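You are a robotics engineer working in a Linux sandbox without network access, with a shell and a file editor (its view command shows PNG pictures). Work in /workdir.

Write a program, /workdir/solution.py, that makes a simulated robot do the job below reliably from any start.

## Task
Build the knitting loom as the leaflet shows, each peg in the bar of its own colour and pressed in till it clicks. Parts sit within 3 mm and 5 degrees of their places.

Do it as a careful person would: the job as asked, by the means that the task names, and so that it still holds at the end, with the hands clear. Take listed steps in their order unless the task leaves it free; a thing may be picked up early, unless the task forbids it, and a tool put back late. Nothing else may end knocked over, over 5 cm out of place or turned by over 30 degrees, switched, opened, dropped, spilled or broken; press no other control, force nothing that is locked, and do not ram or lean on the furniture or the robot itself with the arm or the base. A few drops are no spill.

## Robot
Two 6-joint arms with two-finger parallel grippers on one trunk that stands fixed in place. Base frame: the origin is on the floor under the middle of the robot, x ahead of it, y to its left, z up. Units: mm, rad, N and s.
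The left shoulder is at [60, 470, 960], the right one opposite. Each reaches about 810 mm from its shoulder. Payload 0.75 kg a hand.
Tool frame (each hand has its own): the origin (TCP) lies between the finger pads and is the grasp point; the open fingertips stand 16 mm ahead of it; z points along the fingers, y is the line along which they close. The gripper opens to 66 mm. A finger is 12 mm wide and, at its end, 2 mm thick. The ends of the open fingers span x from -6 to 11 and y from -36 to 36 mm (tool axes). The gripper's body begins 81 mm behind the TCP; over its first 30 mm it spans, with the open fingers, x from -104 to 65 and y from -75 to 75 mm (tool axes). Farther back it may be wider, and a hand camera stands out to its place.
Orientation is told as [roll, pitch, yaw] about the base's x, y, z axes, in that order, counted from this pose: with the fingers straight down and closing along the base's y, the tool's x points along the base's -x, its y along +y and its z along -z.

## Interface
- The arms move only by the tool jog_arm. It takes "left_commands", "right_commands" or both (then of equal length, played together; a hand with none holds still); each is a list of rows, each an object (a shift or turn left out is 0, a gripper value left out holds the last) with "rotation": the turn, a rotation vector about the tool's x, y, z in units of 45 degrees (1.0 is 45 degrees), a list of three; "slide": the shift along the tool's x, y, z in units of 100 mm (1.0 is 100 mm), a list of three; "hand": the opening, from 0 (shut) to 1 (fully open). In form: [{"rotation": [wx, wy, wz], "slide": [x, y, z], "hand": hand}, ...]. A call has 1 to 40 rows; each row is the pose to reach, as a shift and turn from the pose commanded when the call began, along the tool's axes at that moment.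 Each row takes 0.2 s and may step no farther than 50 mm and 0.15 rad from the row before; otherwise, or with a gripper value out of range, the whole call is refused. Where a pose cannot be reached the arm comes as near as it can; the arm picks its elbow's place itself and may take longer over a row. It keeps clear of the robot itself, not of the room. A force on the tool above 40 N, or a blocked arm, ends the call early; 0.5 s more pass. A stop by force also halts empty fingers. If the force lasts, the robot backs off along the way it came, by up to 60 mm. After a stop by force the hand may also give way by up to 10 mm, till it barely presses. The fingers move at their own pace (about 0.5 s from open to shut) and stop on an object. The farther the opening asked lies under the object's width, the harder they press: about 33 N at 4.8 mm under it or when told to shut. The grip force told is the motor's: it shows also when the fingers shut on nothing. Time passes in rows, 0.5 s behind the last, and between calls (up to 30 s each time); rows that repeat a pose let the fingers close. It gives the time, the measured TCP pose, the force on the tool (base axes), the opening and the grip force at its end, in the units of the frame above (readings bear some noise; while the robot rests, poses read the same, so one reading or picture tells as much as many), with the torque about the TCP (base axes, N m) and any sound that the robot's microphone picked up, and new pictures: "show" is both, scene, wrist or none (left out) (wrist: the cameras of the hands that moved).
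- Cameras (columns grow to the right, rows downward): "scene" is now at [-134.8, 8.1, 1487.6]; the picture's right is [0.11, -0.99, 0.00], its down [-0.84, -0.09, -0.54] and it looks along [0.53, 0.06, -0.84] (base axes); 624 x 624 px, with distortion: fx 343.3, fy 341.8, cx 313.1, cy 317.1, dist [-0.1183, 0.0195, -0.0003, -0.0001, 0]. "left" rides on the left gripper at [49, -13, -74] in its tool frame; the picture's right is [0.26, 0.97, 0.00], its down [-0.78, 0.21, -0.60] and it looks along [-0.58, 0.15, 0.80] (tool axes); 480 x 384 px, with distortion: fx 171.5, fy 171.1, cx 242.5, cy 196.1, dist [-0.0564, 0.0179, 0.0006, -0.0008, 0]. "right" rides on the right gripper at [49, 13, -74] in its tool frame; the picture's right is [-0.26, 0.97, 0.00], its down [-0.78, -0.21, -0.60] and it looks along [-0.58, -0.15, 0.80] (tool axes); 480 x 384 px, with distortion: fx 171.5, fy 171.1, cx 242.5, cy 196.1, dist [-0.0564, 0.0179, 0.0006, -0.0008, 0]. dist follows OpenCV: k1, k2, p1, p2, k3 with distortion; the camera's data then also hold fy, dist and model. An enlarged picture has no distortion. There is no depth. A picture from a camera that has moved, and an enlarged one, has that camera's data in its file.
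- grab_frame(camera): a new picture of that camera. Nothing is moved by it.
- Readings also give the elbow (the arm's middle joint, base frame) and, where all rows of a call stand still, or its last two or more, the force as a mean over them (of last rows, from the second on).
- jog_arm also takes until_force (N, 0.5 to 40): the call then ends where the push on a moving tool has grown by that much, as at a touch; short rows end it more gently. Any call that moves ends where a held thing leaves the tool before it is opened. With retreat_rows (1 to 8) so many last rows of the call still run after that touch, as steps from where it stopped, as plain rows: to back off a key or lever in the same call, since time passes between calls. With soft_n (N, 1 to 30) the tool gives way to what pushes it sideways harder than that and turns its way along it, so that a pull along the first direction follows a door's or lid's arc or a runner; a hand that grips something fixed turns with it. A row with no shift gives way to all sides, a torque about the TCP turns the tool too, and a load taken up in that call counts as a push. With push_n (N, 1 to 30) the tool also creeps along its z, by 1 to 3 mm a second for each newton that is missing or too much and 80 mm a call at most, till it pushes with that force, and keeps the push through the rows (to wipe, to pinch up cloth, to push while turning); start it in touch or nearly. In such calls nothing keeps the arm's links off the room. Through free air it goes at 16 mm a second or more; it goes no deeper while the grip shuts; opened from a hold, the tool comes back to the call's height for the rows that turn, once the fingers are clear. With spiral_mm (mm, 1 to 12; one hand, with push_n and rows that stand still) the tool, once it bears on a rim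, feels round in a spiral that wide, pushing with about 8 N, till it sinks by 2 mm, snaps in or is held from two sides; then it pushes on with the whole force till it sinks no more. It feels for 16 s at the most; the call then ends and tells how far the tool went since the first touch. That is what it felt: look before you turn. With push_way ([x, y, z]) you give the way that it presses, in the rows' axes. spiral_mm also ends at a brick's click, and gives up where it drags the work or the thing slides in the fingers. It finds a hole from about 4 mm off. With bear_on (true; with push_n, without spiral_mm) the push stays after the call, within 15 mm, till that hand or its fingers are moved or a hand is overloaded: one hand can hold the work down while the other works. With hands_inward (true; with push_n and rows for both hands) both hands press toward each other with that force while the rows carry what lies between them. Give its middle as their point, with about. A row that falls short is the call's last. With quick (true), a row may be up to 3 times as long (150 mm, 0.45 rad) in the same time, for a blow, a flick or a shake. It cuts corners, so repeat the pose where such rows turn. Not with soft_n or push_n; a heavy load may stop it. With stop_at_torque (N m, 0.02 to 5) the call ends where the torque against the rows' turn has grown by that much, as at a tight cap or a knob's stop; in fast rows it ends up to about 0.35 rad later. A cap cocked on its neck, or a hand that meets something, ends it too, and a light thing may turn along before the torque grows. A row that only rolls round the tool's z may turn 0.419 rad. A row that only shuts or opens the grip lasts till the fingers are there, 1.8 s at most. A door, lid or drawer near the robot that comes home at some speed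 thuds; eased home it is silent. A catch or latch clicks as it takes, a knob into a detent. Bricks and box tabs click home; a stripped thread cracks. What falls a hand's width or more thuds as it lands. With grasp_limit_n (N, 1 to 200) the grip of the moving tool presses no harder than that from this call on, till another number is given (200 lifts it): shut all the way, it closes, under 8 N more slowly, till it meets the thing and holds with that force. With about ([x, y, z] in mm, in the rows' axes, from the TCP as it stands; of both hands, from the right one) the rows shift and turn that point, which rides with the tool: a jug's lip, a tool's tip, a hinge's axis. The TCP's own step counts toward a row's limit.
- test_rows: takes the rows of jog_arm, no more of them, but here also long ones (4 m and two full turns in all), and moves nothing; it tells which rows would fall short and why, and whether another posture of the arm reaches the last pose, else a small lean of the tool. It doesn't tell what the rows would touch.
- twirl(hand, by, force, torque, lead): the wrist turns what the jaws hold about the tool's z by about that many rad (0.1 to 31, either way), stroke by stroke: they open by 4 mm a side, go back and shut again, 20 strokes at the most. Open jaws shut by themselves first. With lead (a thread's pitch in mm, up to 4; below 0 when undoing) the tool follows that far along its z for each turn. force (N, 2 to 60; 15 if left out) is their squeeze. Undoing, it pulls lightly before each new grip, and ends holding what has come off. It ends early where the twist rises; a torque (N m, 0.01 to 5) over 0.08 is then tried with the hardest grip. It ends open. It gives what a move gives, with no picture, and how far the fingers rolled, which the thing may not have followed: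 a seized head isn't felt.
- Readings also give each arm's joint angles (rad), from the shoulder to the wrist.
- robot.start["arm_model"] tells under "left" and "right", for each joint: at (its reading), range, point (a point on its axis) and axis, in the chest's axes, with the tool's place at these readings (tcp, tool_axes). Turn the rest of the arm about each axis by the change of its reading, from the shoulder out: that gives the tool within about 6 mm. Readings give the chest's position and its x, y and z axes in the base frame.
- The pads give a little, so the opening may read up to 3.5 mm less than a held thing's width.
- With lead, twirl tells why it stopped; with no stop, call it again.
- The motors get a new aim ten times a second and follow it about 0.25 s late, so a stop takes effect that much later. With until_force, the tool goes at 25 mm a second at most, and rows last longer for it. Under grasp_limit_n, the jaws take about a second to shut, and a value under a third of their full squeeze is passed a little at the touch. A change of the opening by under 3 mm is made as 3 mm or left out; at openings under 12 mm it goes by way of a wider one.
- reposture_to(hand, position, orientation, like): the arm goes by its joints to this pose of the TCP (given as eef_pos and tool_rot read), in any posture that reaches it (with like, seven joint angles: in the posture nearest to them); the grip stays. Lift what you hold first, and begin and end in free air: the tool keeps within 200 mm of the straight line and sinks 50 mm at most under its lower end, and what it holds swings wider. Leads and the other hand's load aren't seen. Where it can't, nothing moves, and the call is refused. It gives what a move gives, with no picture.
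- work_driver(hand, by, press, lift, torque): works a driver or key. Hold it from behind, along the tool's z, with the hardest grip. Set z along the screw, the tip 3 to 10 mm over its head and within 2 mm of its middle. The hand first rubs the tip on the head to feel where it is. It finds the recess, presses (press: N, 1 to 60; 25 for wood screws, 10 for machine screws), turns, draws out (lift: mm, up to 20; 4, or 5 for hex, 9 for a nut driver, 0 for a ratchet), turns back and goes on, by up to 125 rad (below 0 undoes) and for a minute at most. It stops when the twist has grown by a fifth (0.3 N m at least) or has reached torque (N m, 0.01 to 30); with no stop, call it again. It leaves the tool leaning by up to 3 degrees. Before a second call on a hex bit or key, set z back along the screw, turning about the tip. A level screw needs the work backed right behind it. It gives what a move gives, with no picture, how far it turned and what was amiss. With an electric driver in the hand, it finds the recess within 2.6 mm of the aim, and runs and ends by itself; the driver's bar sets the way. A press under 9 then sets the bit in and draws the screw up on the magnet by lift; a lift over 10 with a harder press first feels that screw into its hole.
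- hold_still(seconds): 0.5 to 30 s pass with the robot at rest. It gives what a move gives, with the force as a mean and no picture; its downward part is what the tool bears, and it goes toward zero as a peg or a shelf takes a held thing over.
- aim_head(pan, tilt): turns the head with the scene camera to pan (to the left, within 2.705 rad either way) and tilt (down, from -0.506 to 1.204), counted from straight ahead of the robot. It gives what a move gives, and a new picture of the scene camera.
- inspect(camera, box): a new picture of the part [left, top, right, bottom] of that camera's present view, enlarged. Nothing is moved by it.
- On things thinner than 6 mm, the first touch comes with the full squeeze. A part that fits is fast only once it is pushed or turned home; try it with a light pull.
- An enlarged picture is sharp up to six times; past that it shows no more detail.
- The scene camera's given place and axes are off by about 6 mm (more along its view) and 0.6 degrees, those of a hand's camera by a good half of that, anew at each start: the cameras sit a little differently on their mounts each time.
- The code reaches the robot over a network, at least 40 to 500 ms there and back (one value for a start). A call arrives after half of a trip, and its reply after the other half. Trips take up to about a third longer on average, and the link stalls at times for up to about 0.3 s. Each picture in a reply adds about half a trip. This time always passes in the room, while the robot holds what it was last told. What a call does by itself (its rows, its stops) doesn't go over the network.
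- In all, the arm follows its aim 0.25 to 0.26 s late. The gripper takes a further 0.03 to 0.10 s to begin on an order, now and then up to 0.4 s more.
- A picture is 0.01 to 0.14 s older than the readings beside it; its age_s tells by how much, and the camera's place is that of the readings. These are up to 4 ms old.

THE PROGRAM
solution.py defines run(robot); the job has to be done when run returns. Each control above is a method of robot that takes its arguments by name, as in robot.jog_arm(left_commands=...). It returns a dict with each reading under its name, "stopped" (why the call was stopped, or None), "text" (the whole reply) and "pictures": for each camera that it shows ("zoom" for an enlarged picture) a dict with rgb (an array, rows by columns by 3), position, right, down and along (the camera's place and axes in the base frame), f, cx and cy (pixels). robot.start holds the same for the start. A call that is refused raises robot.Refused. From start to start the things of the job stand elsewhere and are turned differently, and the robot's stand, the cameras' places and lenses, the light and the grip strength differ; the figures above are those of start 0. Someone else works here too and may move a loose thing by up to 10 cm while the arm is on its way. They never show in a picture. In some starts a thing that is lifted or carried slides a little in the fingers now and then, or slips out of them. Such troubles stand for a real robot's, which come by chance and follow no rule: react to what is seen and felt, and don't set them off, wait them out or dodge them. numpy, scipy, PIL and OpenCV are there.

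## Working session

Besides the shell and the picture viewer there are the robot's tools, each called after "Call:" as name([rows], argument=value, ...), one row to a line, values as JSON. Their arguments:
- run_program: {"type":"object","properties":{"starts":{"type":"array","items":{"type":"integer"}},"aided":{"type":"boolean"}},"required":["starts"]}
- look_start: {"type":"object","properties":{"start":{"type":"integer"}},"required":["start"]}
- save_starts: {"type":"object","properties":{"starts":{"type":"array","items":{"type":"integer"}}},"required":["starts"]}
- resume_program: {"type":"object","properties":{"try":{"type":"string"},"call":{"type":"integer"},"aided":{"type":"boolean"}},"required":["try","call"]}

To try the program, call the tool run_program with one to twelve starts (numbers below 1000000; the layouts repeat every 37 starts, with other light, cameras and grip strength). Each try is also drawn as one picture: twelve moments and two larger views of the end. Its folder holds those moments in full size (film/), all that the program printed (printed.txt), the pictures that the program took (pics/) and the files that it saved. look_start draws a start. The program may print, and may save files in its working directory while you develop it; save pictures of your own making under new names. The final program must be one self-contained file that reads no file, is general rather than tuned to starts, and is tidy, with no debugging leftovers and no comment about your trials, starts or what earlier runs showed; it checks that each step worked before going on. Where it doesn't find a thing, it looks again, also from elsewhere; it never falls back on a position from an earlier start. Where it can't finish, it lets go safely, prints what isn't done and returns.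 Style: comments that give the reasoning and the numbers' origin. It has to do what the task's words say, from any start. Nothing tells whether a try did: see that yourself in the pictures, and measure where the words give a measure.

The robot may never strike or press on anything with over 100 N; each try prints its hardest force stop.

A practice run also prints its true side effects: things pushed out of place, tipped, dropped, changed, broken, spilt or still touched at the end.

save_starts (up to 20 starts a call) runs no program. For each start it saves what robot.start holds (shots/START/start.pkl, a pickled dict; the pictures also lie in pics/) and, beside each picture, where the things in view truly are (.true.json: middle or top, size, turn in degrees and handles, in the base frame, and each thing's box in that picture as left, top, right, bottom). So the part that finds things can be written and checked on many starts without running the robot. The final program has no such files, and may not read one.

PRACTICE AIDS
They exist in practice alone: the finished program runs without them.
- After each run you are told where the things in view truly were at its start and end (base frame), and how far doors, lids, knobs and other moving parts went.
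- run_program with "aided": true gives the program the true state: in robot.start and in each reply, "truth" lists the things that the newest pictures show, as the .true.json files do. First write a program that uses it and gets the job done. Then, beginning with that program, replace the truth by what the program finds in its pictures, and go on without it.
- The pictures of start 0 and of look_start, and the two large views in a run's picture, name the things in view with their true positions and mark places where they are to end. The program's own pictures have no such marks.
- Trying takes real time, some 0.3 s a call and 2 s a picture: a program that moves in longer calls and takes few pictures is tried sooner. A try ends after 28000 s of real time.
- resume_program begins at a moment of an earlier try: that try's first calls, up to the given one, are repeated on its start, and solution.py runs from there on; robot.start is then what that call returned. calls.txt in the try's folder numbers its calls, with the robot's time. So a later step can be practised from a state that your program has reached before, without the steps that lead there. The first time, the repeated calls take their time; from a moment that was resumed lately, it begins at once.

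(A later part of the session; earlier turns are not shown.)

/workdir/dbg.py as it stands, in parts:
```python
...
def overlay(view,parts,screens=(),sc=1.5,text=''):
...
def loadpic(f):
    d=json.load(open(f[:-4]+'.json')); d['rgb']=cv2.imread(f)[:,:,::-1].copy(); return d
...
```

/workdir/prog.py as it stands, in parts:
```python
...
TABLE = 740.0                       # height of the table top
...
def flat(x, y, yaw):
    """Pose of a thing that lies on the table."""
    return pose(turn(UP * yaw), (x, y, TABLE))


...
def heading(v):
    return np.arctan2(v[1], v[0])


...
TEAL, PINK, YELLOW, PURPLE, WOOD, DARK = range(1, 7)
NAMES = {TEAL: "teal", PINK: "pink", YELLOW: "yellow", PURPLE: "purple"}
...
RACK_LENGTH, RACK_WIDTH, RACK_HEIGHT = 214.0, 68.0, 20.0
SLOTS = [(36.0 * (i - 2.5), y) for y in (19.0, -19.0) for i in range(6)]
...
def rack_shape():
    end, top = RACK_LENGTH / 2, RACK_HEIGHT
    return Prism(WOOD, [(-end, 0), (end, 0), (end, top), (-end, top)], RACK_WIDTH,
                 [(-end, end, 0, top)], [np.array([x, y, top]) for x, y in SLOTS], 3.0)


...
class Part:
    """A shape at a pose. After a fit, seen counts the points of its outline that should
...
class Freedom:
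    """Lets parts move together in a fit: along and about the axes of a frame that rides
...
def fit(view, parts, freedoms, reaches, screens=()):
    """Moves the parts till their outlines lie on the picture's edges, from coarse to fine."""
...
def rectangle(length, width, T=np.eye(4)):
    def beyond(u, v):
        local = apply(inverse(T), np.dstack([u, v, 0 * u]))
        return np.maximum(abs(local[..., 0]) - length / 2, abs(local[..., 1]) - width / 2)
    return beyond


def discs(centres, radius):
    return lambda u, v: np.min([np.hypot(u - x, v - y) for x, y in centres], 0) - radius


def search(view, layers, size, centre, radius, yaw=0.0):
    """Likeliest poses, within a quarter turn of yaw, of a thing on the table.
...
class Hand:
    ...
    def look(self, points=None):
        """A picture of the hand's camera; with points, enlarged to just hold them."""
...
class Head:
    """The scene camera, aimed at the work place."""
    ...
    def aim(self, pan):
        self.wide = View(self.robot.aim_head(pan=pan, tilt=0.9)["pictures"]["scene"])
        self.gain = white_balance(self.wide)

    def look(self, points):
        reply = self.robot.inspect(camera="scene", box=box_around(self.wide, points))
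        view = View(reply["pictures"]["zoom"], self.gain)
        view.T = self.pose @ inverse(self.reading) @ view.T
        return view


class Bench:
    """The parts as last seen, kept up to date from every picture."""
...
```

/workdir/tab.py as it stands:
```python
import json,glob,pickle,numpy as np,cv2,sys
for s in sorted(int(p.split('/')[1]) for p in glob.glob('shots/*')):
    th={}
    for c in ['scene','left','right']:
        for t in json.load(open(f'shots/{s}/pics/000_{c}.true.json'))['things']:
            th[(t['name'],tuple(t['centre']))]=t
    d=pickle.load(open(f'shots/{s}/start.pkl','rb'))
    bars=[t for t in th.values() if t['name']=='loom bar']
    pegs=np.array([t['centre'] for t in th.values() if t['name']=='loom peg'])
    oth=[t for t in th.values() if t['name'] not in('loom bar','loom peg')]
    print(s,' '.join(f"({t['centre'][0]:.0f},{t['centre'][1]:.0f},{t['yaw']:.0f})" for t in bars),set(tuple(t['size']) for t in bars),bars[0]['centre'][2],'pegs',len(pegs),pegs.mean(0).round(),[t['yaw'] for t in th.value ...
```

```bash
cd /workdir; cat src/e_bench.py; cat dbg.py; cat build.sh; cat /tmp/q5.py
```

```text
# ---------------------------------------------------------------- what lies where

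GOOD = 0.5                          # support above which a part counts as seen in its place
# Search reaches in pixels, and the spread of the camera's pose (mm, rad), by how much is known.
FIRST_LOOK = (36, 26, 18, 12, 8, 4, 2), 15.0, 0.06
AFTER_TRAVEL = (20, 12, 8, 4, 2), 5.0, 0.025
CLOSE_LOOK = (12, 7, 4, 2), 1.5, 0.006


class Head:
    """The scene camera, aimed at the work place."""
    held = None

    def __init__(self, robot):
        self.robot, self.error = robot, np.zeros(6)
        self.reading = shift(450, 50, TABLE)    # its errors are reckoned about this point

    @property
    def pose(self):
        return nudged(self.reading, self.error)

    def aim(self, pan):
        self.wide = View(self.robot.aim_head(pan=pan, tilt=0.9)["pictures"]["scene"])
        self.gain = white_balance(self.wide)

    def look(self, points):
        reply = self.robot.inspect(camera="scene", box=box_around(self.wide, points))
        view = View(reply["pictures"]["zoom"], self.gain)
        view.T = self.pose @ inverse(self.reading) @ view.T
        return view


class Bench:
    """The parts as last seen, kept up to date from every picture."""

    def __init__(self):
        self.bars, self.rack, self.pegs, self.hands = {}, None, [], []
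        self.table = None

    @property
    def parts(self):
        return [part for part in (*self.bars.values(), self.rack, *self.pegs) if part]

    def standing(self):
        return [part for part in self.parts if all(part is not hand.held for hand in self.hands)]

    def group(self, root):
        return [root] + [part for part in self.standing() if part.root is root and part is not root]

    def match(self, eye, view, focus, look):
        """Fits the camera and the parts to a picture. Nothing is changed unless all parts in
        focus are found; other things that don't fit keep their places."""
        reaches, distance, angle = look
        world, standing = Part(None, np.eye(4)), self.standing()
        freedoms = [Freedom([world] + standing, [distance] * 3 + [angle] * 3, shift(eye.pose[:3, 3]))]
        roots = [part for part in standing if not part.host]
        for root in roots:
            freedoms.append(Freedom(self.group(root), [2, 2, 0, 0, 0, 0.025], shift(root.middle)))
        for part in standing:
            if part in self.pegs and part in focus:
                freedoms.append(Freedom([part], [0.4, 0.4, 1.5, 0.02, 0.02, 0]))
            elif part in self.bars.values() and (part.host or part.root is part and any(
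                    bar.host is part for bar in self.bars.values())):
                play = [0.4, 0.4, 0, 0, 0, 0.006]       # of a bar in its notches
                freedoms.append(Freedom([part] + [p for p in self.pegs if p.host is part], play))
        parts, screens = list(standing), [] if isinstance(eye, Head) else [eye.fingers()]
        if eye.held:
            # Between the pads a part can slide and swivel, but hardly move across them.
            eye.held.T = eye.pose @ eye.grip
            parts.append(eye.held)
            give = np.array([1, 0.3, 1, 0.015, 0.04, 0.015]) * distance ** 0.5
            freedoms.append(Freedom([eye.held], give, eye.pose @ shift(PAD)))
        before = {part: part.T for part in parts}
        fit(view, parts, freedoms, reaches, screens)
        back = inverse(world.T)
        found = all(part.seen >= 25 and part.support > GOOD for part in focus)
        for part in parts:
            part.T = back @ part.T if found else before[part]
        if not found:
            return False
        for root in roots:
            members = self.group(root)
            if sum(part.seen for part in members if part.support > GOOD) < 25:
                for part in members:
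                    part.T = before[part]
        eye.error, view.T = difference(back @ eye.pose, eye.reading), back @ view.T
        if eye.held:
            eye.grip = inverse(eye.pose) @ eye.held.T
        return True

    def seek(self, view, root, centre, radius, screens=()):
        """Searches the picture for a thing that is not where it was, and moves it there."""
        members, back = self.group(root), inverse(root.T)
        if root is self.rack:
            slots = [(back @ peg.T)[:2, 3] for peg in members[1:]] if self.pegs else SLOTS
            layers = [([WOOD, *NAMES], TABLE + RACK_HEIGHT, rectangle(RACK_LENGTH, RACK_WIDTH), 8)]
            layers += [(list(NAMES), TABLE + 48, discs(slots, 6), 4)] if slots else []
        else:
            layers = [([bar.colour], TABLE + 10, rectangle(BAR_LENGTH, BAR_WIDTH, back @ bar.T), 8)
                      for bar in members if bar not in self.pegs]
        size = BAR_LENGTH if len(members) == 1 and root is not self.rack else 240
        offsets, best = [back @ part.T for part in members], (GOOD, [part.T for part in members], False)
        for T in search(view, layers, size, centre, radius, heading(root.T[:3, 0])):
            for part, offset in zip(members, offsets):
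                part.T = T @ offset
            fit(view, members, [Freedom(members, [8, 8, 3, 0.03, 0.03, 0.1])], (12, 8, 4, 2), screens)
            if root.seen >= 60 and root.support > best[0]:
                level = flat(*root.T[:2, 3], heading(root.T[:3, 0]))
                best = root.support, [level @ offset for offset in offsets], True
        for part, T in zip(members, best[1]):
            part.T = T
        return best[2]

    def observe(self, hand, focus, close=None, look=AFTER_TRAVEL):
        """Finds the parts in focus, and the one in the hand, in the hand's camera: in an
        enlarged picture about the points close, after a wide one where that is needed."""
        focus = list(focus) + ([hand.held] if hand.held else [])
        if close is not None and self.match(hand, hand.look(close), focus, CLOSE_LOOK):
            return
        view = hand.look()
        if not (self.match(hand, view, focus, look) or self.match(hand, view, focus, FIRST_LOOK)):
            for root in {part.root for part in focus if part is not hand.held}:
                self.seek(view, root, root.middle, 140, [hand.fingers()])
            if not self.match(hand, view, focus, AFTER_TRAVEL):
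                raise Trouble("cannot make out the " + " and the ".join(
                    part.name for part in focus if part.seen < 25 or part.support <= GOOD))
        if close is not None:
            self.match(hand, hand.look(close), focus, CLOSE_LOOK)

    def discover(self, view):
        """The first finding of the bars, the rack and the colours of its pegs."""
        self.bars = {colour: Part(bar_shape(colour), flat(0, 0, 0)) for colour in NAMES}
        self.rack, self.pegs = Part(rack_shape(), flat(0, 0, 0)), []
        if not all([self.seek(view, part, (460, 70), 290) for part in self.parts]):
            return False
        head = np.array([[(x, y, z) for x in (-3, 0, 3) for y in (-3, 0, 3) for z in (36, 42, 47)]])
        for x, y in SLOTS:
            T = self.rack.T @ shift(x, y, RACK_HEIGHT - PIN)
            votes = np.bincount(view.labels_at(view.project(apply(T, head))).ravel(), minlength=DARK)
            self.pegs.append(Part(PegShape(max(NAMES, key=lambda colour: votes[colour])), T))
            self.pegs[-1].host = self.rack
        return [sum(peg.colour == colour for peg in self.pegs) for colour in NAMES] == [4, 4, 2, 2]

    def map_table(self, view):
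        """How far each spot of the table is from its edge, the leaflet or another toy."""
        x, y = np.meshgrid(np.arange(150, 800, 4.0), np.arange(-250, 450, 4.0), indexing="ij")
        spots = np.dstack([x, y, 0 * x + TABLE])
        shades = cv2.remap(view.image, view.project(spots).astype(np.float32), None, cv2.INTER_LINEAR)
        red, green, blue = cv2.split(cv2.blur(shades, (2, 2)) + 1)
        bare = ((abs(red / green - 1) < 0.12) & (abs(blue / green - 0.87) < 0.12)
                & (green > 60) & (green < 205)).astype(np.uint8)
        covered = np.any([hidden_by(part, view.T[:3, 3], spots.reshape(-1, 3)) for part in self.parts], 0)
        bare |= cv2.dilate(covered.reshape(x.shape).astype(np.uint8), np.ones((5, 5)))
        bare = cv2.morphologyEx(bare, cv2.MORPH_CLOSE, np.ones((3, 3)))
        self.table = 4 * cv2.distanceTransform(np.pad(bare, 1), cv2.DIST_L2, 5)[1:-1, 1:-1]

    def room_on_table(self, points):
        cell = np.clip((points[..., :2] - (150, -250)) // 4, 0, np.array(self.table.shape) - 1).astype(int)
        return self.table[cell[..., 0], cell[..., 1]]

    def room(self, points, ignore=()):
        """The least distance of the points from the table and the parts."""
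        least = points[:, 2].min() - TABLE
        for part in self.standing():
            near = np.linalg.norm(points - part.middle, axis=1) < part.shape.radius + 10
            if part not in ignore and near.any():
                least = min(least, part.distance(points[near]).min())
        return least

    def height_over(self, start, end, width):
        """The top of whatever stands within width of the straight way from start to end."""
        way = np.linspace(start, end, 20) * (1, 1, 0)
        tops = [part.middle[2] + part.shape.centre[2] + 2 for part in self.standing()
                if part.distance(way + UP * part.middle[2]).min() < width]
        return max(tops, default=TABLE)


import json,glob,os,pickle,time
np.set_printoptions(suppress=True,precision=2,linewidth=170)
def overlay(view,parts,screens=(),sc=1.5,text=''):
    im=cv2.resize(np.clip(view.image,0,255).astype(np.uint8)[:,:,::-1],None,fx=sc,fy=sc,interpolation=cv2.INTER_CUBIC).copy()
    index,local,pixel,normal,found=find_edges(view,parts,screens,2)
    if len(index):
        T=np.array([p.T for p in parts])[index]; uv=view.project(np.einsum('nij,nj->ni',T[:,:3,:3],local)+T[:,:3,3]); r=dot(uv-pixel,normal)
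        for p,e,f in zip(uv,r,found):
            x,y=np.round((p+.5)*sc-.5).astype(int); im[y:y+1+(sc>1.2),x:x+1+(sc>1.2)]=(255,0,0) if f and abs(e)<1 else (0,0,255)
    cv2.putText(im,text,(3,14),0,.45,(0,0,0),3); cv2.putText(im,text,(3,14),0,.45,(255,255,255),1)
    return im
def loadpic(f):
    d=json.load(open(f[:-4]+'.json')); d['rgb']=cv2.imread(f)[:,:,::-1].copy(); return d
def L(*a): print(*a,file=open('log.txt','a'))
S6=np.repeat([1,180/np.pi],3)
class Spy:
    def __init__(s,robot): s._r=robot; s.start=robot.start; s.Refused=robot.Refused; s.n=0; s.seen=set(); s.clock=0; s.truth=None
    def __getattr__(s,name):
        def call(**k):
            s.n+=1; r=getattr(s._r,name)(**k); s.clock=r.get('clock',s.clock); s.truth=r.get('truth',s.truth)
            for l in r['text'].split('\n'):
                if l and not l.startswith(('left','right','chest','clock','head pan','stops so','taken')) and 'it has an f' not in l:
                    key=(name,l[:14])
                    if name in('inspect','grab_frame','aim_head') and key in s.seen: continue
                    s.seen.add(key); L('   TEXT',s.n,name,l[:230])
            new=set(r)-s.seen; s.seen|=new
            new=[k for k in new if not k.startswith(('left','right','taken')) and 'it has an f' not in k]
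            if new and s.n>1: L('   KEYS',{k:str(r[k])[:80] for k in new})
            return r
        return call
# usage: build.sh [dev files...]  -> solution.py
cd /workdir; cat src/[a-z]_*.py "$@" > solution.py; cat src/[a-z]_*.py > prog.py
exec(open('prog.py').read()); exec(open('dbg.py').read())
class R:
    def aim_head(s,**k): return {'pictures':{'scene':loadpic(sorted(glob.glob('runs/017_start0/pics/*scene.png'))[1])}}
    def inspect(s,**k): return {'pictures':{'zoom':loadpic(sorted(glob.glob('runs/017_start0/pics/*zoom.png'))[0])}}
h=Head(R()); h.aim(.1); v=h.look([(300,0,740)]); b=Bench(); t=time.time(); print(b.discover(v),time.time()-t); print(b.match(h,v,b.parts[:5],AFTER_TRAVEL),h.error*S6)
print([(p.name,p.seen,round(float(p.support),2)) for p in b.parts]); b.map_table(v)
m=np.clip(b.table*3,0,255).astype(np.uint8)[::-1,::-1]; m[b.table[::-1,::-1]>0]|=40
cv2.imwrite('m.png',np.hstack([overlay(v,b.parts,sc=1),cv2.cvtColor(cv2.resize(m,(670,624),interpolation=0),cv2.COLOR_GRAY2BGR)]))
print([(y,min([x for x in range(150,400,4) if b.room_on_table(np.array([x,y]))>0],default=0)) for y in(-100,0,100,200)])
```

```bash
cd /workdir; cat x1.py; ls runs/017_start0 runs/017_start0/pics | head -60; ls shots/0 shots/0/pics; cat shots/0/pics/*scene*.true.json | head -c 2500
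```

```text
def observe(hand,view,parts,freedoms,reaches,spread,tag=''):
    world=Part(None,np.eye(4)); standing=[p for p in parts if p is not hand.held]
    fr=[Freedom([world]+standing,spread,shift(hand.pose[:3,3]))]+freedoms
    if hand.held:
        hand.held.T=hand.pose@hand.grip; fr.append(Freedom([hand.held],[1,.5,1,.03,.05,.03],hand.pose))
    t=time.time(); fit(view,parts,fr,reaches,[hand.fingers()])
    N[0]+=1; cv2.imwrite(f'v{N[0]:03d}.jpg',overlay(view,parts,[hand.fingers()],1.5,f'{N[0]} {tag}'))
    if hand.held: hand.grip=inverse(hand.pose)@hand.held.T
    back=inverse(world.T)
    for p in parts: p.T=back@p.T
    hand.error=difference(back@hand.pose,hand.reading)
    L(N[0],tag,'err',hand.error*S6,'t%.2f'%(time.time()-t),' '.join('%d:%.2f'%(p.seen,p.support) for p in parts[:5]), ('held %d:%.2f'%(hand.held.seen,hand.held.support)) if hand.held else '')
N=[0]; S6=np.repeat([1,180/np.pi],3)
def survey(robot):
    H={s:Hand(robot,s) for s in('left','right')}
    for s,h in H.items():
        h.travel(pose(FINGERS_DOWN,(230,330 if s=='left' else -330,1130))); L(s,h.find_fingers(),h.camera[:3,3]-h.told_camera[:3,3])
    r=robot.aim_head(pan=.1,tilt=.9); v=View(r['pictures']['scene'])
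    box=box_around(v,[(x,y,TABLE) for x in(230,720) for y in(-170,330)])
    v=View(robot.inspect(camera='scene',box=box)['pictures']['zoom'],white_balance(v)); bars={}
    for c in NAMES:
        pl=search(v,[([c],750,rectangle(BAR_LENGTH,BAR_WIDTH),8)],BAR_LENGTH,(460,100),260); bars[c]=Part(bar_shape(c),pl[0])
    pl=search(v,[([WOOD,*NAMES],760,rectangle(RACK_LENGTH,RACK_WIDTH),8),(list(NAMES),788,discs(SLOTS,6),4)],RACK_LENGTH,(460,0),220); rack=Part(rack_shape(),pl[0])
    pegs=[]
    for x,y in SLOTS:
        T=rack.T@shift(x,y,6); lab=v.labels_at(v.project(apply(T,[[(a,b,z) for a in(-4,0,4) for b in(-4,0,4) for z in(30,35,40,45)]]))); c=np.bincount(lab.ravel(),minlength=7)[1:5].argmax()+1
        pegs.append(Part(PegShape(c),T))
    parts=[*bars.values(),rack]+pegs; world=Part(None,np.eye(4))
    fit(v,parts,[Freedom([world]+parts,[0,0,6,.01,.01,0],shift(450,50,740))]+[Freedom([b],[8,8,0,0,0,.1]) for b in bars.values()]+[Freedom([rack]+pegs,[8,8,0,0,0,.1])],(10,6,4,3,2))
    cv2.imwrite('v000.jpg',overlay(v,parts))
    for p in parts: p.T=inverse(world.T)@p.T
    for p in parts[:5]: L(p.colour,p.T[:3,3],np.degrees(heading(p.T[:3,0])).round(1),p.seen,p.support)
    L(*['%d:%d:%.2f'%(p.colour,p.seen,p.support) for p in pegs])
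    return H,bars,rack,pegs,parts
def run(robot):
    robot=Spy(robot)
    H,bars,rack,pegs,parts=survey(robot); h=H['right']
    loose=lambda s=1:[Freedom([b],[s,s,0,0,0,.01*s]) for b in bars.values()]+[Freedom([rack]+[p for p in pegs if p is not h.held],[s,s,0,0,0,.01*s])]
    peg=min((p for p in pegs if p.colour==PINK),key=lambda p:p.T[0,3]); tilt=.55
    def grasp():
        p=apply(peg.T,(0,0,42)); return pose(tool_turn(heading(p-h.arm.shoulder),tilt),p)@shift(-2,0,0)
    h.travel(shift(0,0,200)@grasp(),shift(0,0,80)@grasp(),opening=24)
    observe(h,h.look(),parts,loose(),(24,16,10,6,4,2),[10,10,8,.06,.06,.06],'high')
    def servo(goal,n,pts,tag):
        for i in range(n):
            h.come_down_to(h.command_for(goal()) if i<2 else shift(difference(goal(),h.pose)[:3])@h.command)
            if i==0: observe(h,h.look(),parts,loose(.5),(16,10,6,4,2),[4,4,4,.02,.02,.02],tag)
            observe(h,h.look(pts()),parts,loose(.3),(8,4,2),[1,1,1,.005,.005,.005],tag+' zoom')
            h.lag=difference(h.command,h.reading); L('   miss',difference(goal(),h.pose)*S6,'lag',h.lag*S6,'F',h.force)
    servo(lambda:shift(0,0,25)@grasp(),3,lambda:apply(peg.T,[(a,b,z) for a in(-35,35) for b in(-35,35) for z in(14,60)]),'above')
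    h.send([shift(0,0,-25)@h.command],speed=8)
    pts=lambda:apply(peg.T,[(a,b,z) for a in(-25,25) for b in(-25,25) for z in(0,50)])
    observe(h,h.look(pts()),parts,loose(.3),(8,4,2),[1,1,1,.005,.005,.005],'at'); L('   miss',difference(grasp(),h.pose)*S6)
    r=h.set_opening(0); L(r['text'])
    observe(h,h.look(pts()),parts,loose(.3)+[Freedom([peg],[.5,.5,.5,.03,.03,0])],(8,4,2),[1,1,1,.005,.005,.005],'shut'); L('   miss',difference(grasp(),h.pose)*S6)
    h.held,h.grip=peg,inverse(h.pose)@peg.T; L('grip',h.grip[:3,2:].T)
    L('jlag',h.joint_lag()*1e3)
    h.send([h.with_joints(h.command,np.array([0,-.036,0,0,.012,0]))])
    for i in range(4):
        observe(h,h.look(pts()),parts,loose(1),(12,8,4,2),[1,1,1,.005,.005,.005],'lift'); L('   peg',peg.T[:3,2:].T.ravel(),'jlag',h.joint_lag()*1e3,h.force,rack.T[:2,3])
        r=h.send([shift(0,0,7)@h.command],speed=4)
    h.send([shift(0,0,40)@h.command]); peg.T=h.pose@h.grip
    hole=lambda:bars[PINK].T@shift(-15*np.sign(bars[PINK].T[0,0]),0,18)
    def goal(z):
        p=hole()[:3,3]+UP*z; R=tool_turn(heading(p-h.arm.shoulder),tilt); a=R@h.grip[:3,2]; R=turn(np.cross(a,UP))@R
        return pose(R,p-R@h.grip[:3,3])
    h.travel(goal(80)); h.come_down_to(h.command_for(goal(20)))
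    observe(h,h.look(),parts,loose(2),(24,16,10,6,4,2),[6,6,6,.03,.03,.03],'high'); h.lag=difference(h.command,h.reading)
    c=h.command.copy(); jl=lambda:(h.joint_lag()*1e3).round()[[0,1,2,4]]
    out=unit((c[:3,3]-h.arm.shoulder)*(1,1,0)); rd=lambda:((h.reading-c)[:3,3]@np.array([out,np.cross(UP,out),UP]).T).round(1)
    rng=np.random.default_rng(1); c0=c
    for i in range(10):
        c=nudged(c0,np.r_[rng.normal(size=3)*1.5,rng.normal(size=3)*(.01 if i>5 else 0)]); h.come_down_to(c); b=jl(); p=rd()
        c=shift(0,0,-6)@c; h.send([c],speed=2.1); L('   ',b,p,jl(),rd())
    pts=lambda:apply(hole(),[(a,b,z) for a in(-25,25) for b in(-25,25) for z in(-10,40)])
    servo(lambda:goal(4),3,pts,'hole')
    def rep(r):
        observe(h,h.look(pts()),parts,loose(1),(12,8,4,2),[1,1,1,.005,.005,.005],'down')
        J=h.arm.forward(h.angles)[1]; F=r.get('right_mean force',h.force); tau=-(J[:3].T@F/1e3+J[3:].T@r['right_ft_torque'])
        L('   tip',(peg.T[:3,3]-hole()[:3,3]).round(1),peg.T[:2,2],'bar',bars[PINK].T[:2,3].round(1),'F',np.round(F,1),'jl',(h.joint_lag()*1e3).round()[[1,2,4]],'tau',tau[[1,2,4]].round(1),h.opening,r['stopped'],[k+str(r[k]) for k in r if 'sound' in k])
        if r['stopped'] or 'click' in r['text']: return True
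    for i in range(3):
        c=shift(0,0,-6)@h.command
        if rep(h.send([c,c,c],speed=2)): return
    base=h.command
    for F in(4,8,12,16,20,24):
        c=h.pressing(base,F,peg.T[:3,3])
        if rep(h.send([c,c,c],speed=4)): break
    rep(h.send([base]*3,speed=10)); rep(h.set_opening(24))
runs/017_start0:
calls.txt
film
film.png
log.txt
pics
printed.txt
solution.py
v000.jpg
v001.jpg
v002.jpg
v003.jpg
v004.jpg
v005.jpg
v006.jpg
v007.jpg
v008.jpg
v009.jpg
v010.jpg
v011.jpg
v012.jpg
v013.jpg
v014.jpg
v015.jpg
v016.jpg
v017.jpg
v018.jpg
v019.jpg
v020.jpg
v021.jpg
v022.jpg
v023.jpg
v024.jpg
v025.jpg
v026.jpg
v027.jpg

runs/017_start0/pics:
000_left.json
000_left.png
000_right.json
000_right.png
000_scene.json
000_scene.png
002_left.json
002_left.png
005_right.json
005_right.png
006_scene.json
006_scene.png
007_zoom.json
007_zoom.png
010_right.json
010_right.png
012_right.json
012_right.png
013_zoom.json
013_zoom.png
016_zoom.json
016_zoom.png
shots/0:
pics
start.pkl

shots/0/pics:
000_left.json
000_left.png
000_left.true.json
000_right.json
000_right.png
000_right.true.json
000_scene.json
000_scene.png
000_scene.true.json
{"time_s": 0.0, "things": [{"name": "loom bar", "centre": [474.0, 150.0, 749.0], "size": [132.0, 20.0, 18.0], "yaw": -15.0, "tilt": 0, "foot_top_z": [740.0, 758.0], "box": [270, 248, 296, 289]}, {"name": "loom bar", "centre": [476.0, 72.0, 749.0], "size": [132.0, 20.0, 18.0], "yaw": -2.0, "tilt": 0, "foot_top_z": [740.0, 758.0], "box": [304, 250, 318, 291]}, {"name": "loom bar", "centre": [304.0, 123.0, 749.0], "size": [132.0, 20.0, 18.0], "yaw": 87.0, "tilt": 0, "foot_top_z": [740.0, 758.0], "box": [256, 312, 310, 330]}, {"name": "loom bar", "centre": [624.0, 114.0, 749.0], "size": [132.0, 20.0, 18.0], "yaw": 85.0, "tilt": 0, "foot_top_z": [740.0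, 758.0], "box": [280, 225, 325, 238]}, {"name": "loom peg", "centre": [442.0, -87.0, 770.0], "size": [13.0, 13.0, 48.0], "yaw": 92.0, "tilt": 0, "foot_top_z": [746.0, 793.0], "box": [367, 272, 374, 284]}, {"name": "loom peg", "centre": [550.0, -83.0, 770.0], "size": [13.0, 13.0, 48.0], "yaw": 92.0, "tilt": 0, "foot_top_z": [746.0, 793.0], "box": [367, 242, 373, 253]}, {"name": "loom peg", "centre": [405.0, -50.0, 770.0], "size": [13.0, 13.0, 48.0], "yaw": 92.0, "tilt": 0, "foot_top_z": [746.0, 793.0], "box": [352, 282, 359, 294]}, {"name": "loom peg", "centre": [513.0, -47.0, 770.0], "size": [13.0, 13.0, 48.0], "yaw": 92.0, "tilt": 0, "foot_top_z": [746.0, 793.0], "box": [353, 251, 359, 262]}, {"name": "loom peg", "centre": [477.0, -48.0, 770.0], "size": [13.0, 13.0, 48.0], "yaw": 92.0, "tilt": 0, "foot_top_z": [746.0, 793.0], "box": [353, 261, 359, 272]}, {"name": "loom peg", "centre": [585.0, -44.0, 770.0], "size": [13.0, 13.0, 48.0], "yaw": 92.0, "tilt": 0, "foot_top_z": [746.0, 793.0], "box": [353, 233, 359, 242]}, {"name": "loom peg", "centre": [514.0, -85.0, 770.0], "size": [13.0, 13.0, 48.0], "yaw": 92.0, "tilt": 0, "foot_top_z": [746.0, 793.0], "box": [367, 252, 373, 263]}, {"name": "loom peg", "centre": [586.0, -82.0, 770.0], "size": [13.0, 13.0, 48.0], "yaw": 92.0, "tilt": 0, "foot_top_z": [746.0, 793.0], "box": [367, 233, 372, 243]}, {"name": "loom peg", "centre": [441.0, -49.0, 770.0], "size": [13.0, 13.0, 48.0], "yaw": 92.0, "tilt": 0, "foot_top_z": [746.0, 793.0], "box": [353, 271, 359, 283]}, {"name": "loom peg", "centre": [478.0, -86.0, 770.0], "size": [13.0, 13.0, 48.0], "yaw": 92.0, "tilt": 0, "foot_top_z": [746.0, 793.0], "box": [367, 262, 374, 273]}, {"name": "loom peg", "centre": [549.0, -46.0, 770.0], "size": [13.0, 13.0, 48.0], "yaw": 92.0, "tilt":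 0, "foot_top_z": [746.0, 793.0], "box": [3
```

```bash
cd /workdir; cat > /tmp/q6.py <<'E'
exec(open('prog.py').read()); exec(open('dbg.py').read())
class R:
    def aim_head(s,**k): return {'pictures':{'scene':loadpic(sorted(glob.glob('runs/017_start0/pics/*scene.png'))[1])}}
    def inspect(s,**k): return {'pictures':{'zoom':loadpic(sorted(glob.glob('runs/017_start0/pics/*zoom.png'))[0])}}
h=Head(R()); h.aim(.1); v=h.look([(300,0,740)]); b=Bench()
root=Part(rack_shape(),flat(0,0,0))
layers = [([WOOD, *NAMES], TABLE + RACK_HEIGHT, rectangle(RACK_LENGTH, RACK_WIDTH), 8),(list(NAMES), TABLE + 48, discs(SLOTS, 6), 4)]
ims=[]
for T in search(v,layers,240,(460,70),290):
    root.T=T; print(T[:2,3],heading(T[:3,0]))
    fit(v,[root],[Freedom([root],[8,8,3,.03,.03,.1])],(12,8,4,2)); print(root.T[:3,3],root.seen,root.support)
    ims.append(overlay(v,[root],sc=1))
pal=np.array([(0,0,0),(180,180,0),(180,100,255),(0,255,255),(200,0,130),(60,120,180),(90,90,90)],np.uint8)
cv2.imwrite('m.png',np.hstack([ims[0],pal[v.labels]]))
E
python3 /tmp/q6.py
```

```text
[512. -58.] 0.05235987755982988
[508.77 -58.46 741.16] 438 0.34374478663835484
[476. -60.] 0.05235987755982988
[481.44 -59.44 741.48] 438 0.11712590523918541
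[548. -56.] 0.05235987755982988
[544.47 -57.19 741.28] 438 0.1384638363599807
```

View /workdir/m.png

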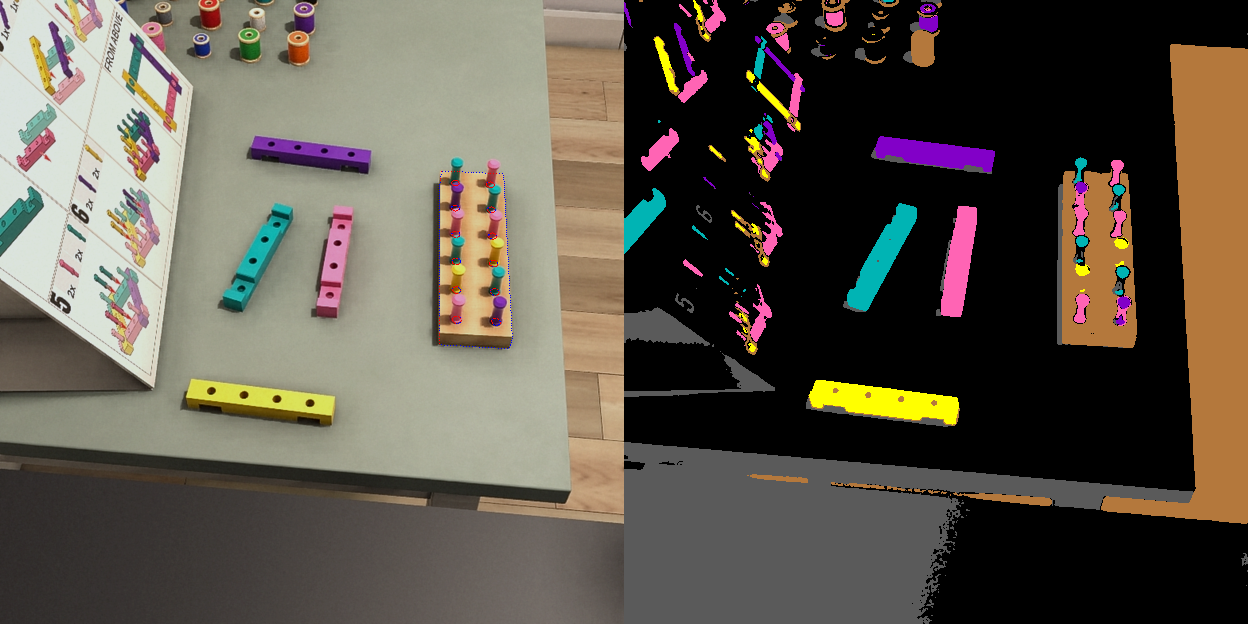

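```bash
cd /workdir; python3 tab.py | cut -c1-200; sed -n '/high err/,$p' runs/017_start0/log.txt | tail -42 | cut -c1-190; python3 - <<'E'
import pickle,numpy as np
s=pickle.load(open('shots/0/start.pkl','rb')); print(s['arm_model']['left']['range'])
E
```

```text
0 (474,150,-15) (476,72,-2) (304,123,87) (624,114,85) {(132.0, 20.0, 18.0)} 749.0 pegs 12 [496. -66. 770.] [92.0] [] [0.11, 1.004]
1 (419,169,27) (469,56,9) (305,89,101) (575,41,86) {(132.0, 20.0, 18.0)} 749.0 pegs 12 [424. -68. 770.] [91.0] [] [0.175, 1.066]
2 (425,167,6) (479,81,-3) (357,63,91) (615,146,123) {(132.0, 20.0, 18.0)} 749.0 pegs 12 [505. -71. 770.] [72.0] [] [0.236, 0.782]
3 (460,190,9) (464,98,-32) (332,164,84) (611,116,85) {(132.0, 20.0, 18.0)} 749.0 pegs 12 [504. -70. 770.] [106.0] [] [0.148, 0.869]
4 (427,262,23) (404,118,2) (309,219,79) (620,193,114) {(132.0, 20.0, 18.0)} 749.0 pegs 12 [473.  36. 770.] [100.0] [] [0.099, 0.846]
5 (448,144,5) (474,37,-9) (316,83,120) (600,141,97) {(132.0, 20.0, 18.0)} 749.0 pegs 12 [466. -73. 770.] [89.0] [] [0.094, 0.922]
6 (430,179,18) (435,79,-2) (334,69,90) (552,82,85) {(132.0, 20.0, 18.0)} 749.0 pegs 12 [474. -80. 770.] [93.0] [] [0.195, 1.031]
7 (456,178,1) (489,83,-2) (306,193,105) (608,100,105) {(132.0, 20.0, 18.0)} 749.0 pegs 12 [439. -60. 770.] [99.0] [] [0.218, 0.909]
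8 (452,133,-17) (438,44,15) (338,167,101) (621,86,116) {(132.0, 20.0, 18.0)} 749.0 pegs 12 [456. -62. 770.] [83.0] [] [0.344, 0.759]
9 (428,169,-4) (441,68,-19) (303,186,86) (572,166,58) {(132.0, 20.0, 18.0)} 749.0 pegs 12 [467. -44. 770.] [85.0] [] [0.154, 0.885]
10 (451,160,-23) (443,66,22) (325,88,113) (557,88,104) {(132.0, 20.0, 18.0)} 749.0 pegs 12 [391. -50. 770.] [85.0] [] [0.195, 0.852]
11 (432,172,-6) (484,72,28) (368,65,72) (603,138,107) {(132.0, 20.0, 18.0)} 749.0 pegs 12 [410. -56. 770.] [88.0] [] [-0.065, 0.887]
12 (462,144,1) (433,75,26) (326,46,76) (617,112,114) {(132.0, 20.0, 18.0)} 749.0 pegs 9 [476. -62. 770.] [79.0] ['loom leaflet', 'peg holder'] [0.288, 0.822]
13 (434,193,9) (483,81,5) (285,74,95) (590,66,101) {(132.0, 20.0, 18.0)} 749.0 pegs 12 [478. -99. 770.] [92.0] [] [0.211, 1.033]
14 (466,155,-22) (483,83,-1) (325,43,117) (589,62,79) {(132.0, 20.0, 18.0)} 749.0 pegs 12 [427. -92. 770.] [96.0] [] [-0.019, 0.831]
15 (415,161,-6) (414,-6,-16) (300,92,106) (589,75,62) {(132.0, 20.0, 18.0)} 749.0 pegs 12 [425. -84. 770.] [90.0] [] [0.222, 1.018]
16 (429,170,10) (454,94,-15) (333,23,64) (610,101,91) {(132.0, 20.0, 18.0)} 749.0 pegs 12 [438. -94. 770.] [92.0] [] [0.223, 0.997]
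17 (486,156,30) (483,61,-7) (304,40,73) (629,116,65) {(132.0, 20.0, 18.0)} 749.0 pegs 12 [514. -71. 770.] [103.0] [] [-0.086, 1.03]
18 (427,173,-25) (411,60,-34) (297,96,89) (601,126,76) {(132.0, 20.0, 18.0)} 749.0 pegs 9 [470. -77. 770.] [89.0] ['loom leaflet', 'peg holder'] [-0.129, 0.724]
19 (442,201,0) (430,87,16) (305,77,101) (624,86,106) {(132.0, 20.0, 18.0)} 749.0 pegs 12 [464. -87. 770.] [93.0] [] [-0.211, 1.018]
12 high err [ 3.7   9.76  0.69  0.21 -0.05  0.75] t0.15 207:0.97 267:0.71 0:0.00 123:0.87 12:0.83 held 88:0.94
    [-3. 10.  3. -5.] [1.5 1.2 7.3] [-3.  9.  3. -6.] [1.2 1.  6.7]
    [-3.  9.  6. -4.] [2.1 1.  7.7] [-3.  9.  7. -6.] [2.2 1.1 8.2]
    [-4.  7. 11. -8.] [2.5 1.7 8.1] [-2.  7. 10. -9.] [2.2 0.6 7.9]
    [-2.  9.  7. -8.] [1.8 0.8 8. ] [-2.  8.  9. -9.] [2.1 0.5 8.2]
    [-3.  9.  5. -6.] [1.7 1.2 7.4] [-2.  8.  8. -8.] [2.1 1.  7.6]
    [-3.  8. 10. -8.] [2.5 1.2 8.6] [-2.  6.  7. -9.] [1.5 0.7 6.3]
    [ -1.   4.  15. -13.] [2.5 0.9 7.6] [-1.  6. 10. -9.] [2.1 0.6 7.2]
    [-2.  8.  9. -6.] [2.3 1.  7.8] [ -1.   6.  11. -11.] [1.9 0.7 7.2]
    [-3.  8.  6. -2.] [2.4 1.3 7.7] [-2.  8.  5. -5.] [1.7 0.6 7. ]
    [ -3.   4.  17. -16.] [2.4 1.2 7.9] [ -2.   6.  14. -16.] [1.8 0.6 7.8]
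13 hole err [ 3.98  9.6   0.66  0.25 -0.09  0.74] t0.13 183:0.96 220:0.74 0:0.00 89:0.82 12:0.67 held 59:0.83
14 hole zoom err [ 4.01  9.62  0.43  0.22 -0.02  0.72] t0.08 137:0.95 222:0.73 0:0.00 65:0.92 0:0.00 held 53:0.89
   miss [-0.83 -0.53  0.04 -0.08 -0.75  0.08] lag [-0.9  -2.4  -7.54 -0.39  0.17  0.07] F [2.9 3.1 3.2]
15 hole zoom err [ 4.    9.75  0.28  0.14 -0.02  0.72] t0.08 134:0.95 222:0.71 0:0.00 87:0.97 0:0.00 held 50:0.84
   miss [ 0.35  0.15  0.2   0.28  0.09 -0.33] lag [-0.5  -2.12 -7.41 -0.26  0.33 -0.27] F [1.7 5.1 2.3]
16 hole zoom err [ 4.2  10.21  0.23  0.19 -0.07  0.71] t0.07 141:0.96 223:0.74 0:0.00 87:0.95 0:0.00 held 54:0.87
   miss [ 0.3  -0.12 -0.82  0.09  0.25 -0.33] lag [ 0.05 -1.79 -8.25 -0.29  0.34 -0.28] F [1.2 3.8 3.3]
17 down err [ 4.01 10.22  0.13  0.2  -0.12  0.69] t0.09 116:0.97 215:0.71 0:0.00 84:0.92 0:0.00 held 37:0.81
   tip [-0.4 -0.4 -2.5] [-0.  0.] bar [480.4  82. ] F [-3.  -2.9  3.2] jl [ 9.  4. -9.] tau [ 1.3 -0.  -0.5] 8.6 None []
18 down err [ 3.62  9.75  0.01  0.29 -0.16  0.72] t0.09 119:0.97 218:0.78 0:0.00 92:0.91 0:0.00 held 37:0.78
   tip [-0.3 -0.3 -4.3] [-0.01 -0.  ] bar [480.9  83. ] F [-5.1 -5.8  6.6] jl [15.  6. -8.] tau [ 3.   0.3 -0.8] 8.6 None []
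19 down err [ 3.52  9.61 -0.07  0.31 -0.21  0.73] t0.08 110:1.00 212:0.73 0:0.00 90:0.94 0:0.00 held 28:0.79
   tip [-0.3 -0.1 -8. ] [-0.01 -0.01] bar [481.4  83.5] F [-4.  -5.2  7.3] jl [19.  3. -5.] tau [ 3.6  0.9 -0.5] 8.6 None []
20 down err [ 3.38  9.35 -0.12  0.31 -0.19  0.76] t0.08 113:0.97 209:0.74 0:0.00 74:0.96 0:0.00 held 28:0.75
   tip [-0.5 -0.3 -8.7] [-0.01 -0.01] bar [481.9  84.2] F [0.8 1.4 9. ] jl [27.  8.  4.] tau [6.2 3.7 1. ] 8.6 None []
21 down err [ 3.39  9.42 -0.02  0.34 -0.2   0.74] t0.10 110:0.98 196:0.78 0:0.00 64:0.92 0:0.00 held 25:0.68
   tip [-0.6 -0.2 -9.8] [-0.01 -0.01] bar [481.9  84.1] F [-3.9 -4.8 12.4] jl [35. 14.  6.] tau [7.5 3.3 0.4] 8.6 None []
   TEXT 70 jog_arm heard: snap
   KEYS {'heard': 'snap'}
22 down err [ 3.55  9.71 -0.14  0.23 -0.1   0.79] t0.09 101:0.98 160:0.78 0:0.00 32:0.88 0:0.00 held 14:0.50
   tip [ -0.4  -0.3 -14.1] [-0.   -0.01] bar [481.5  83.5] F [ 6.5  9.2 15.4] jl [40. 17. 12.] tau [12.2  8.8  3.3] 8.6 None []
23 down err [ 3.49  9.63 -0.1   0.22 -0.09  0.78] t0.09 101:0.98 160:0.74 0:0.00 37:0.86 0:0.00 held 12:0.58
   tip [ -0.5  -0.3 -14.1] [-0.   -0.01] bar [481.4  83.4] F [ 6.7  9.1 18.3] jl [50. 20. 15.] tau [14.2 10.   3.7] 8.6 None []
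24 down err [ 3.48  9.66 -0.15  0.21 -0.07  0.78] t0.10 101:0.98 161:0.76 0:0.00 33:0.91 0:0.00 held 11:0.64
   tip [ -0.5  -0.3 -14.1] [-0.   -0.01] bar [481.4  83.4] F [ 5.5  7.6 21. ] jl [61. 23. 18.] tau [15.7 10.5  3.6] 8.6 None []
25 down err [ 3.45  9.61  0.01  0.16 -0.05  0.77] t0.10 99:0.98 159:0.70 0:0.00 35:0.89 0:0.00 held 11:0.64
   tip [ -0.6  -0.4 -14.1] [-0.   -0.01] bar [481.4  83.4] F [ 4.2  6.  24.4] jl [71. 27. 21.] tau [17.6 11.3  3.6] 8.6 None []
26 down err [ 3.79  9.92 -0.09  0.18 -0.08  0.77] t0.08 99:0.99 162:0.81 0:0.00 33:0.85 0:0.00 held 14:0.50
   tip [ -0.4  -0.3 -14. ] [-0. -0.] bar [481.   82.8] F [-3.2 -4.   4.8] jl [ 7.  9. -7.] tau [ 2.1  0.2 -0.6] 8.6 None []
27 down err [ 4.1   9.82 -0.24  0.19 -0.04  0.75] t0.08 86:0.88 146:0.73 0:0.00 45:0.98 0:0.00 held 83:0.87
   tip [ -0.1  -0.2 -13.8] [-0.   -0.01] bar [481.1  83.1] F [-1.  -1.5  0. ] jl [ 8.  8. -9.] tau [-0.1 -0.3 -0.1] 23.5 None []
[[-3.05433, 3.05433], [-1.81514, 1.22173], [0.0, 0.0], [0.03491, 3.10669], [-3.05433, 3.05433], [-1.8326, 2.19911], [-3.05433, 3.05433]]
```

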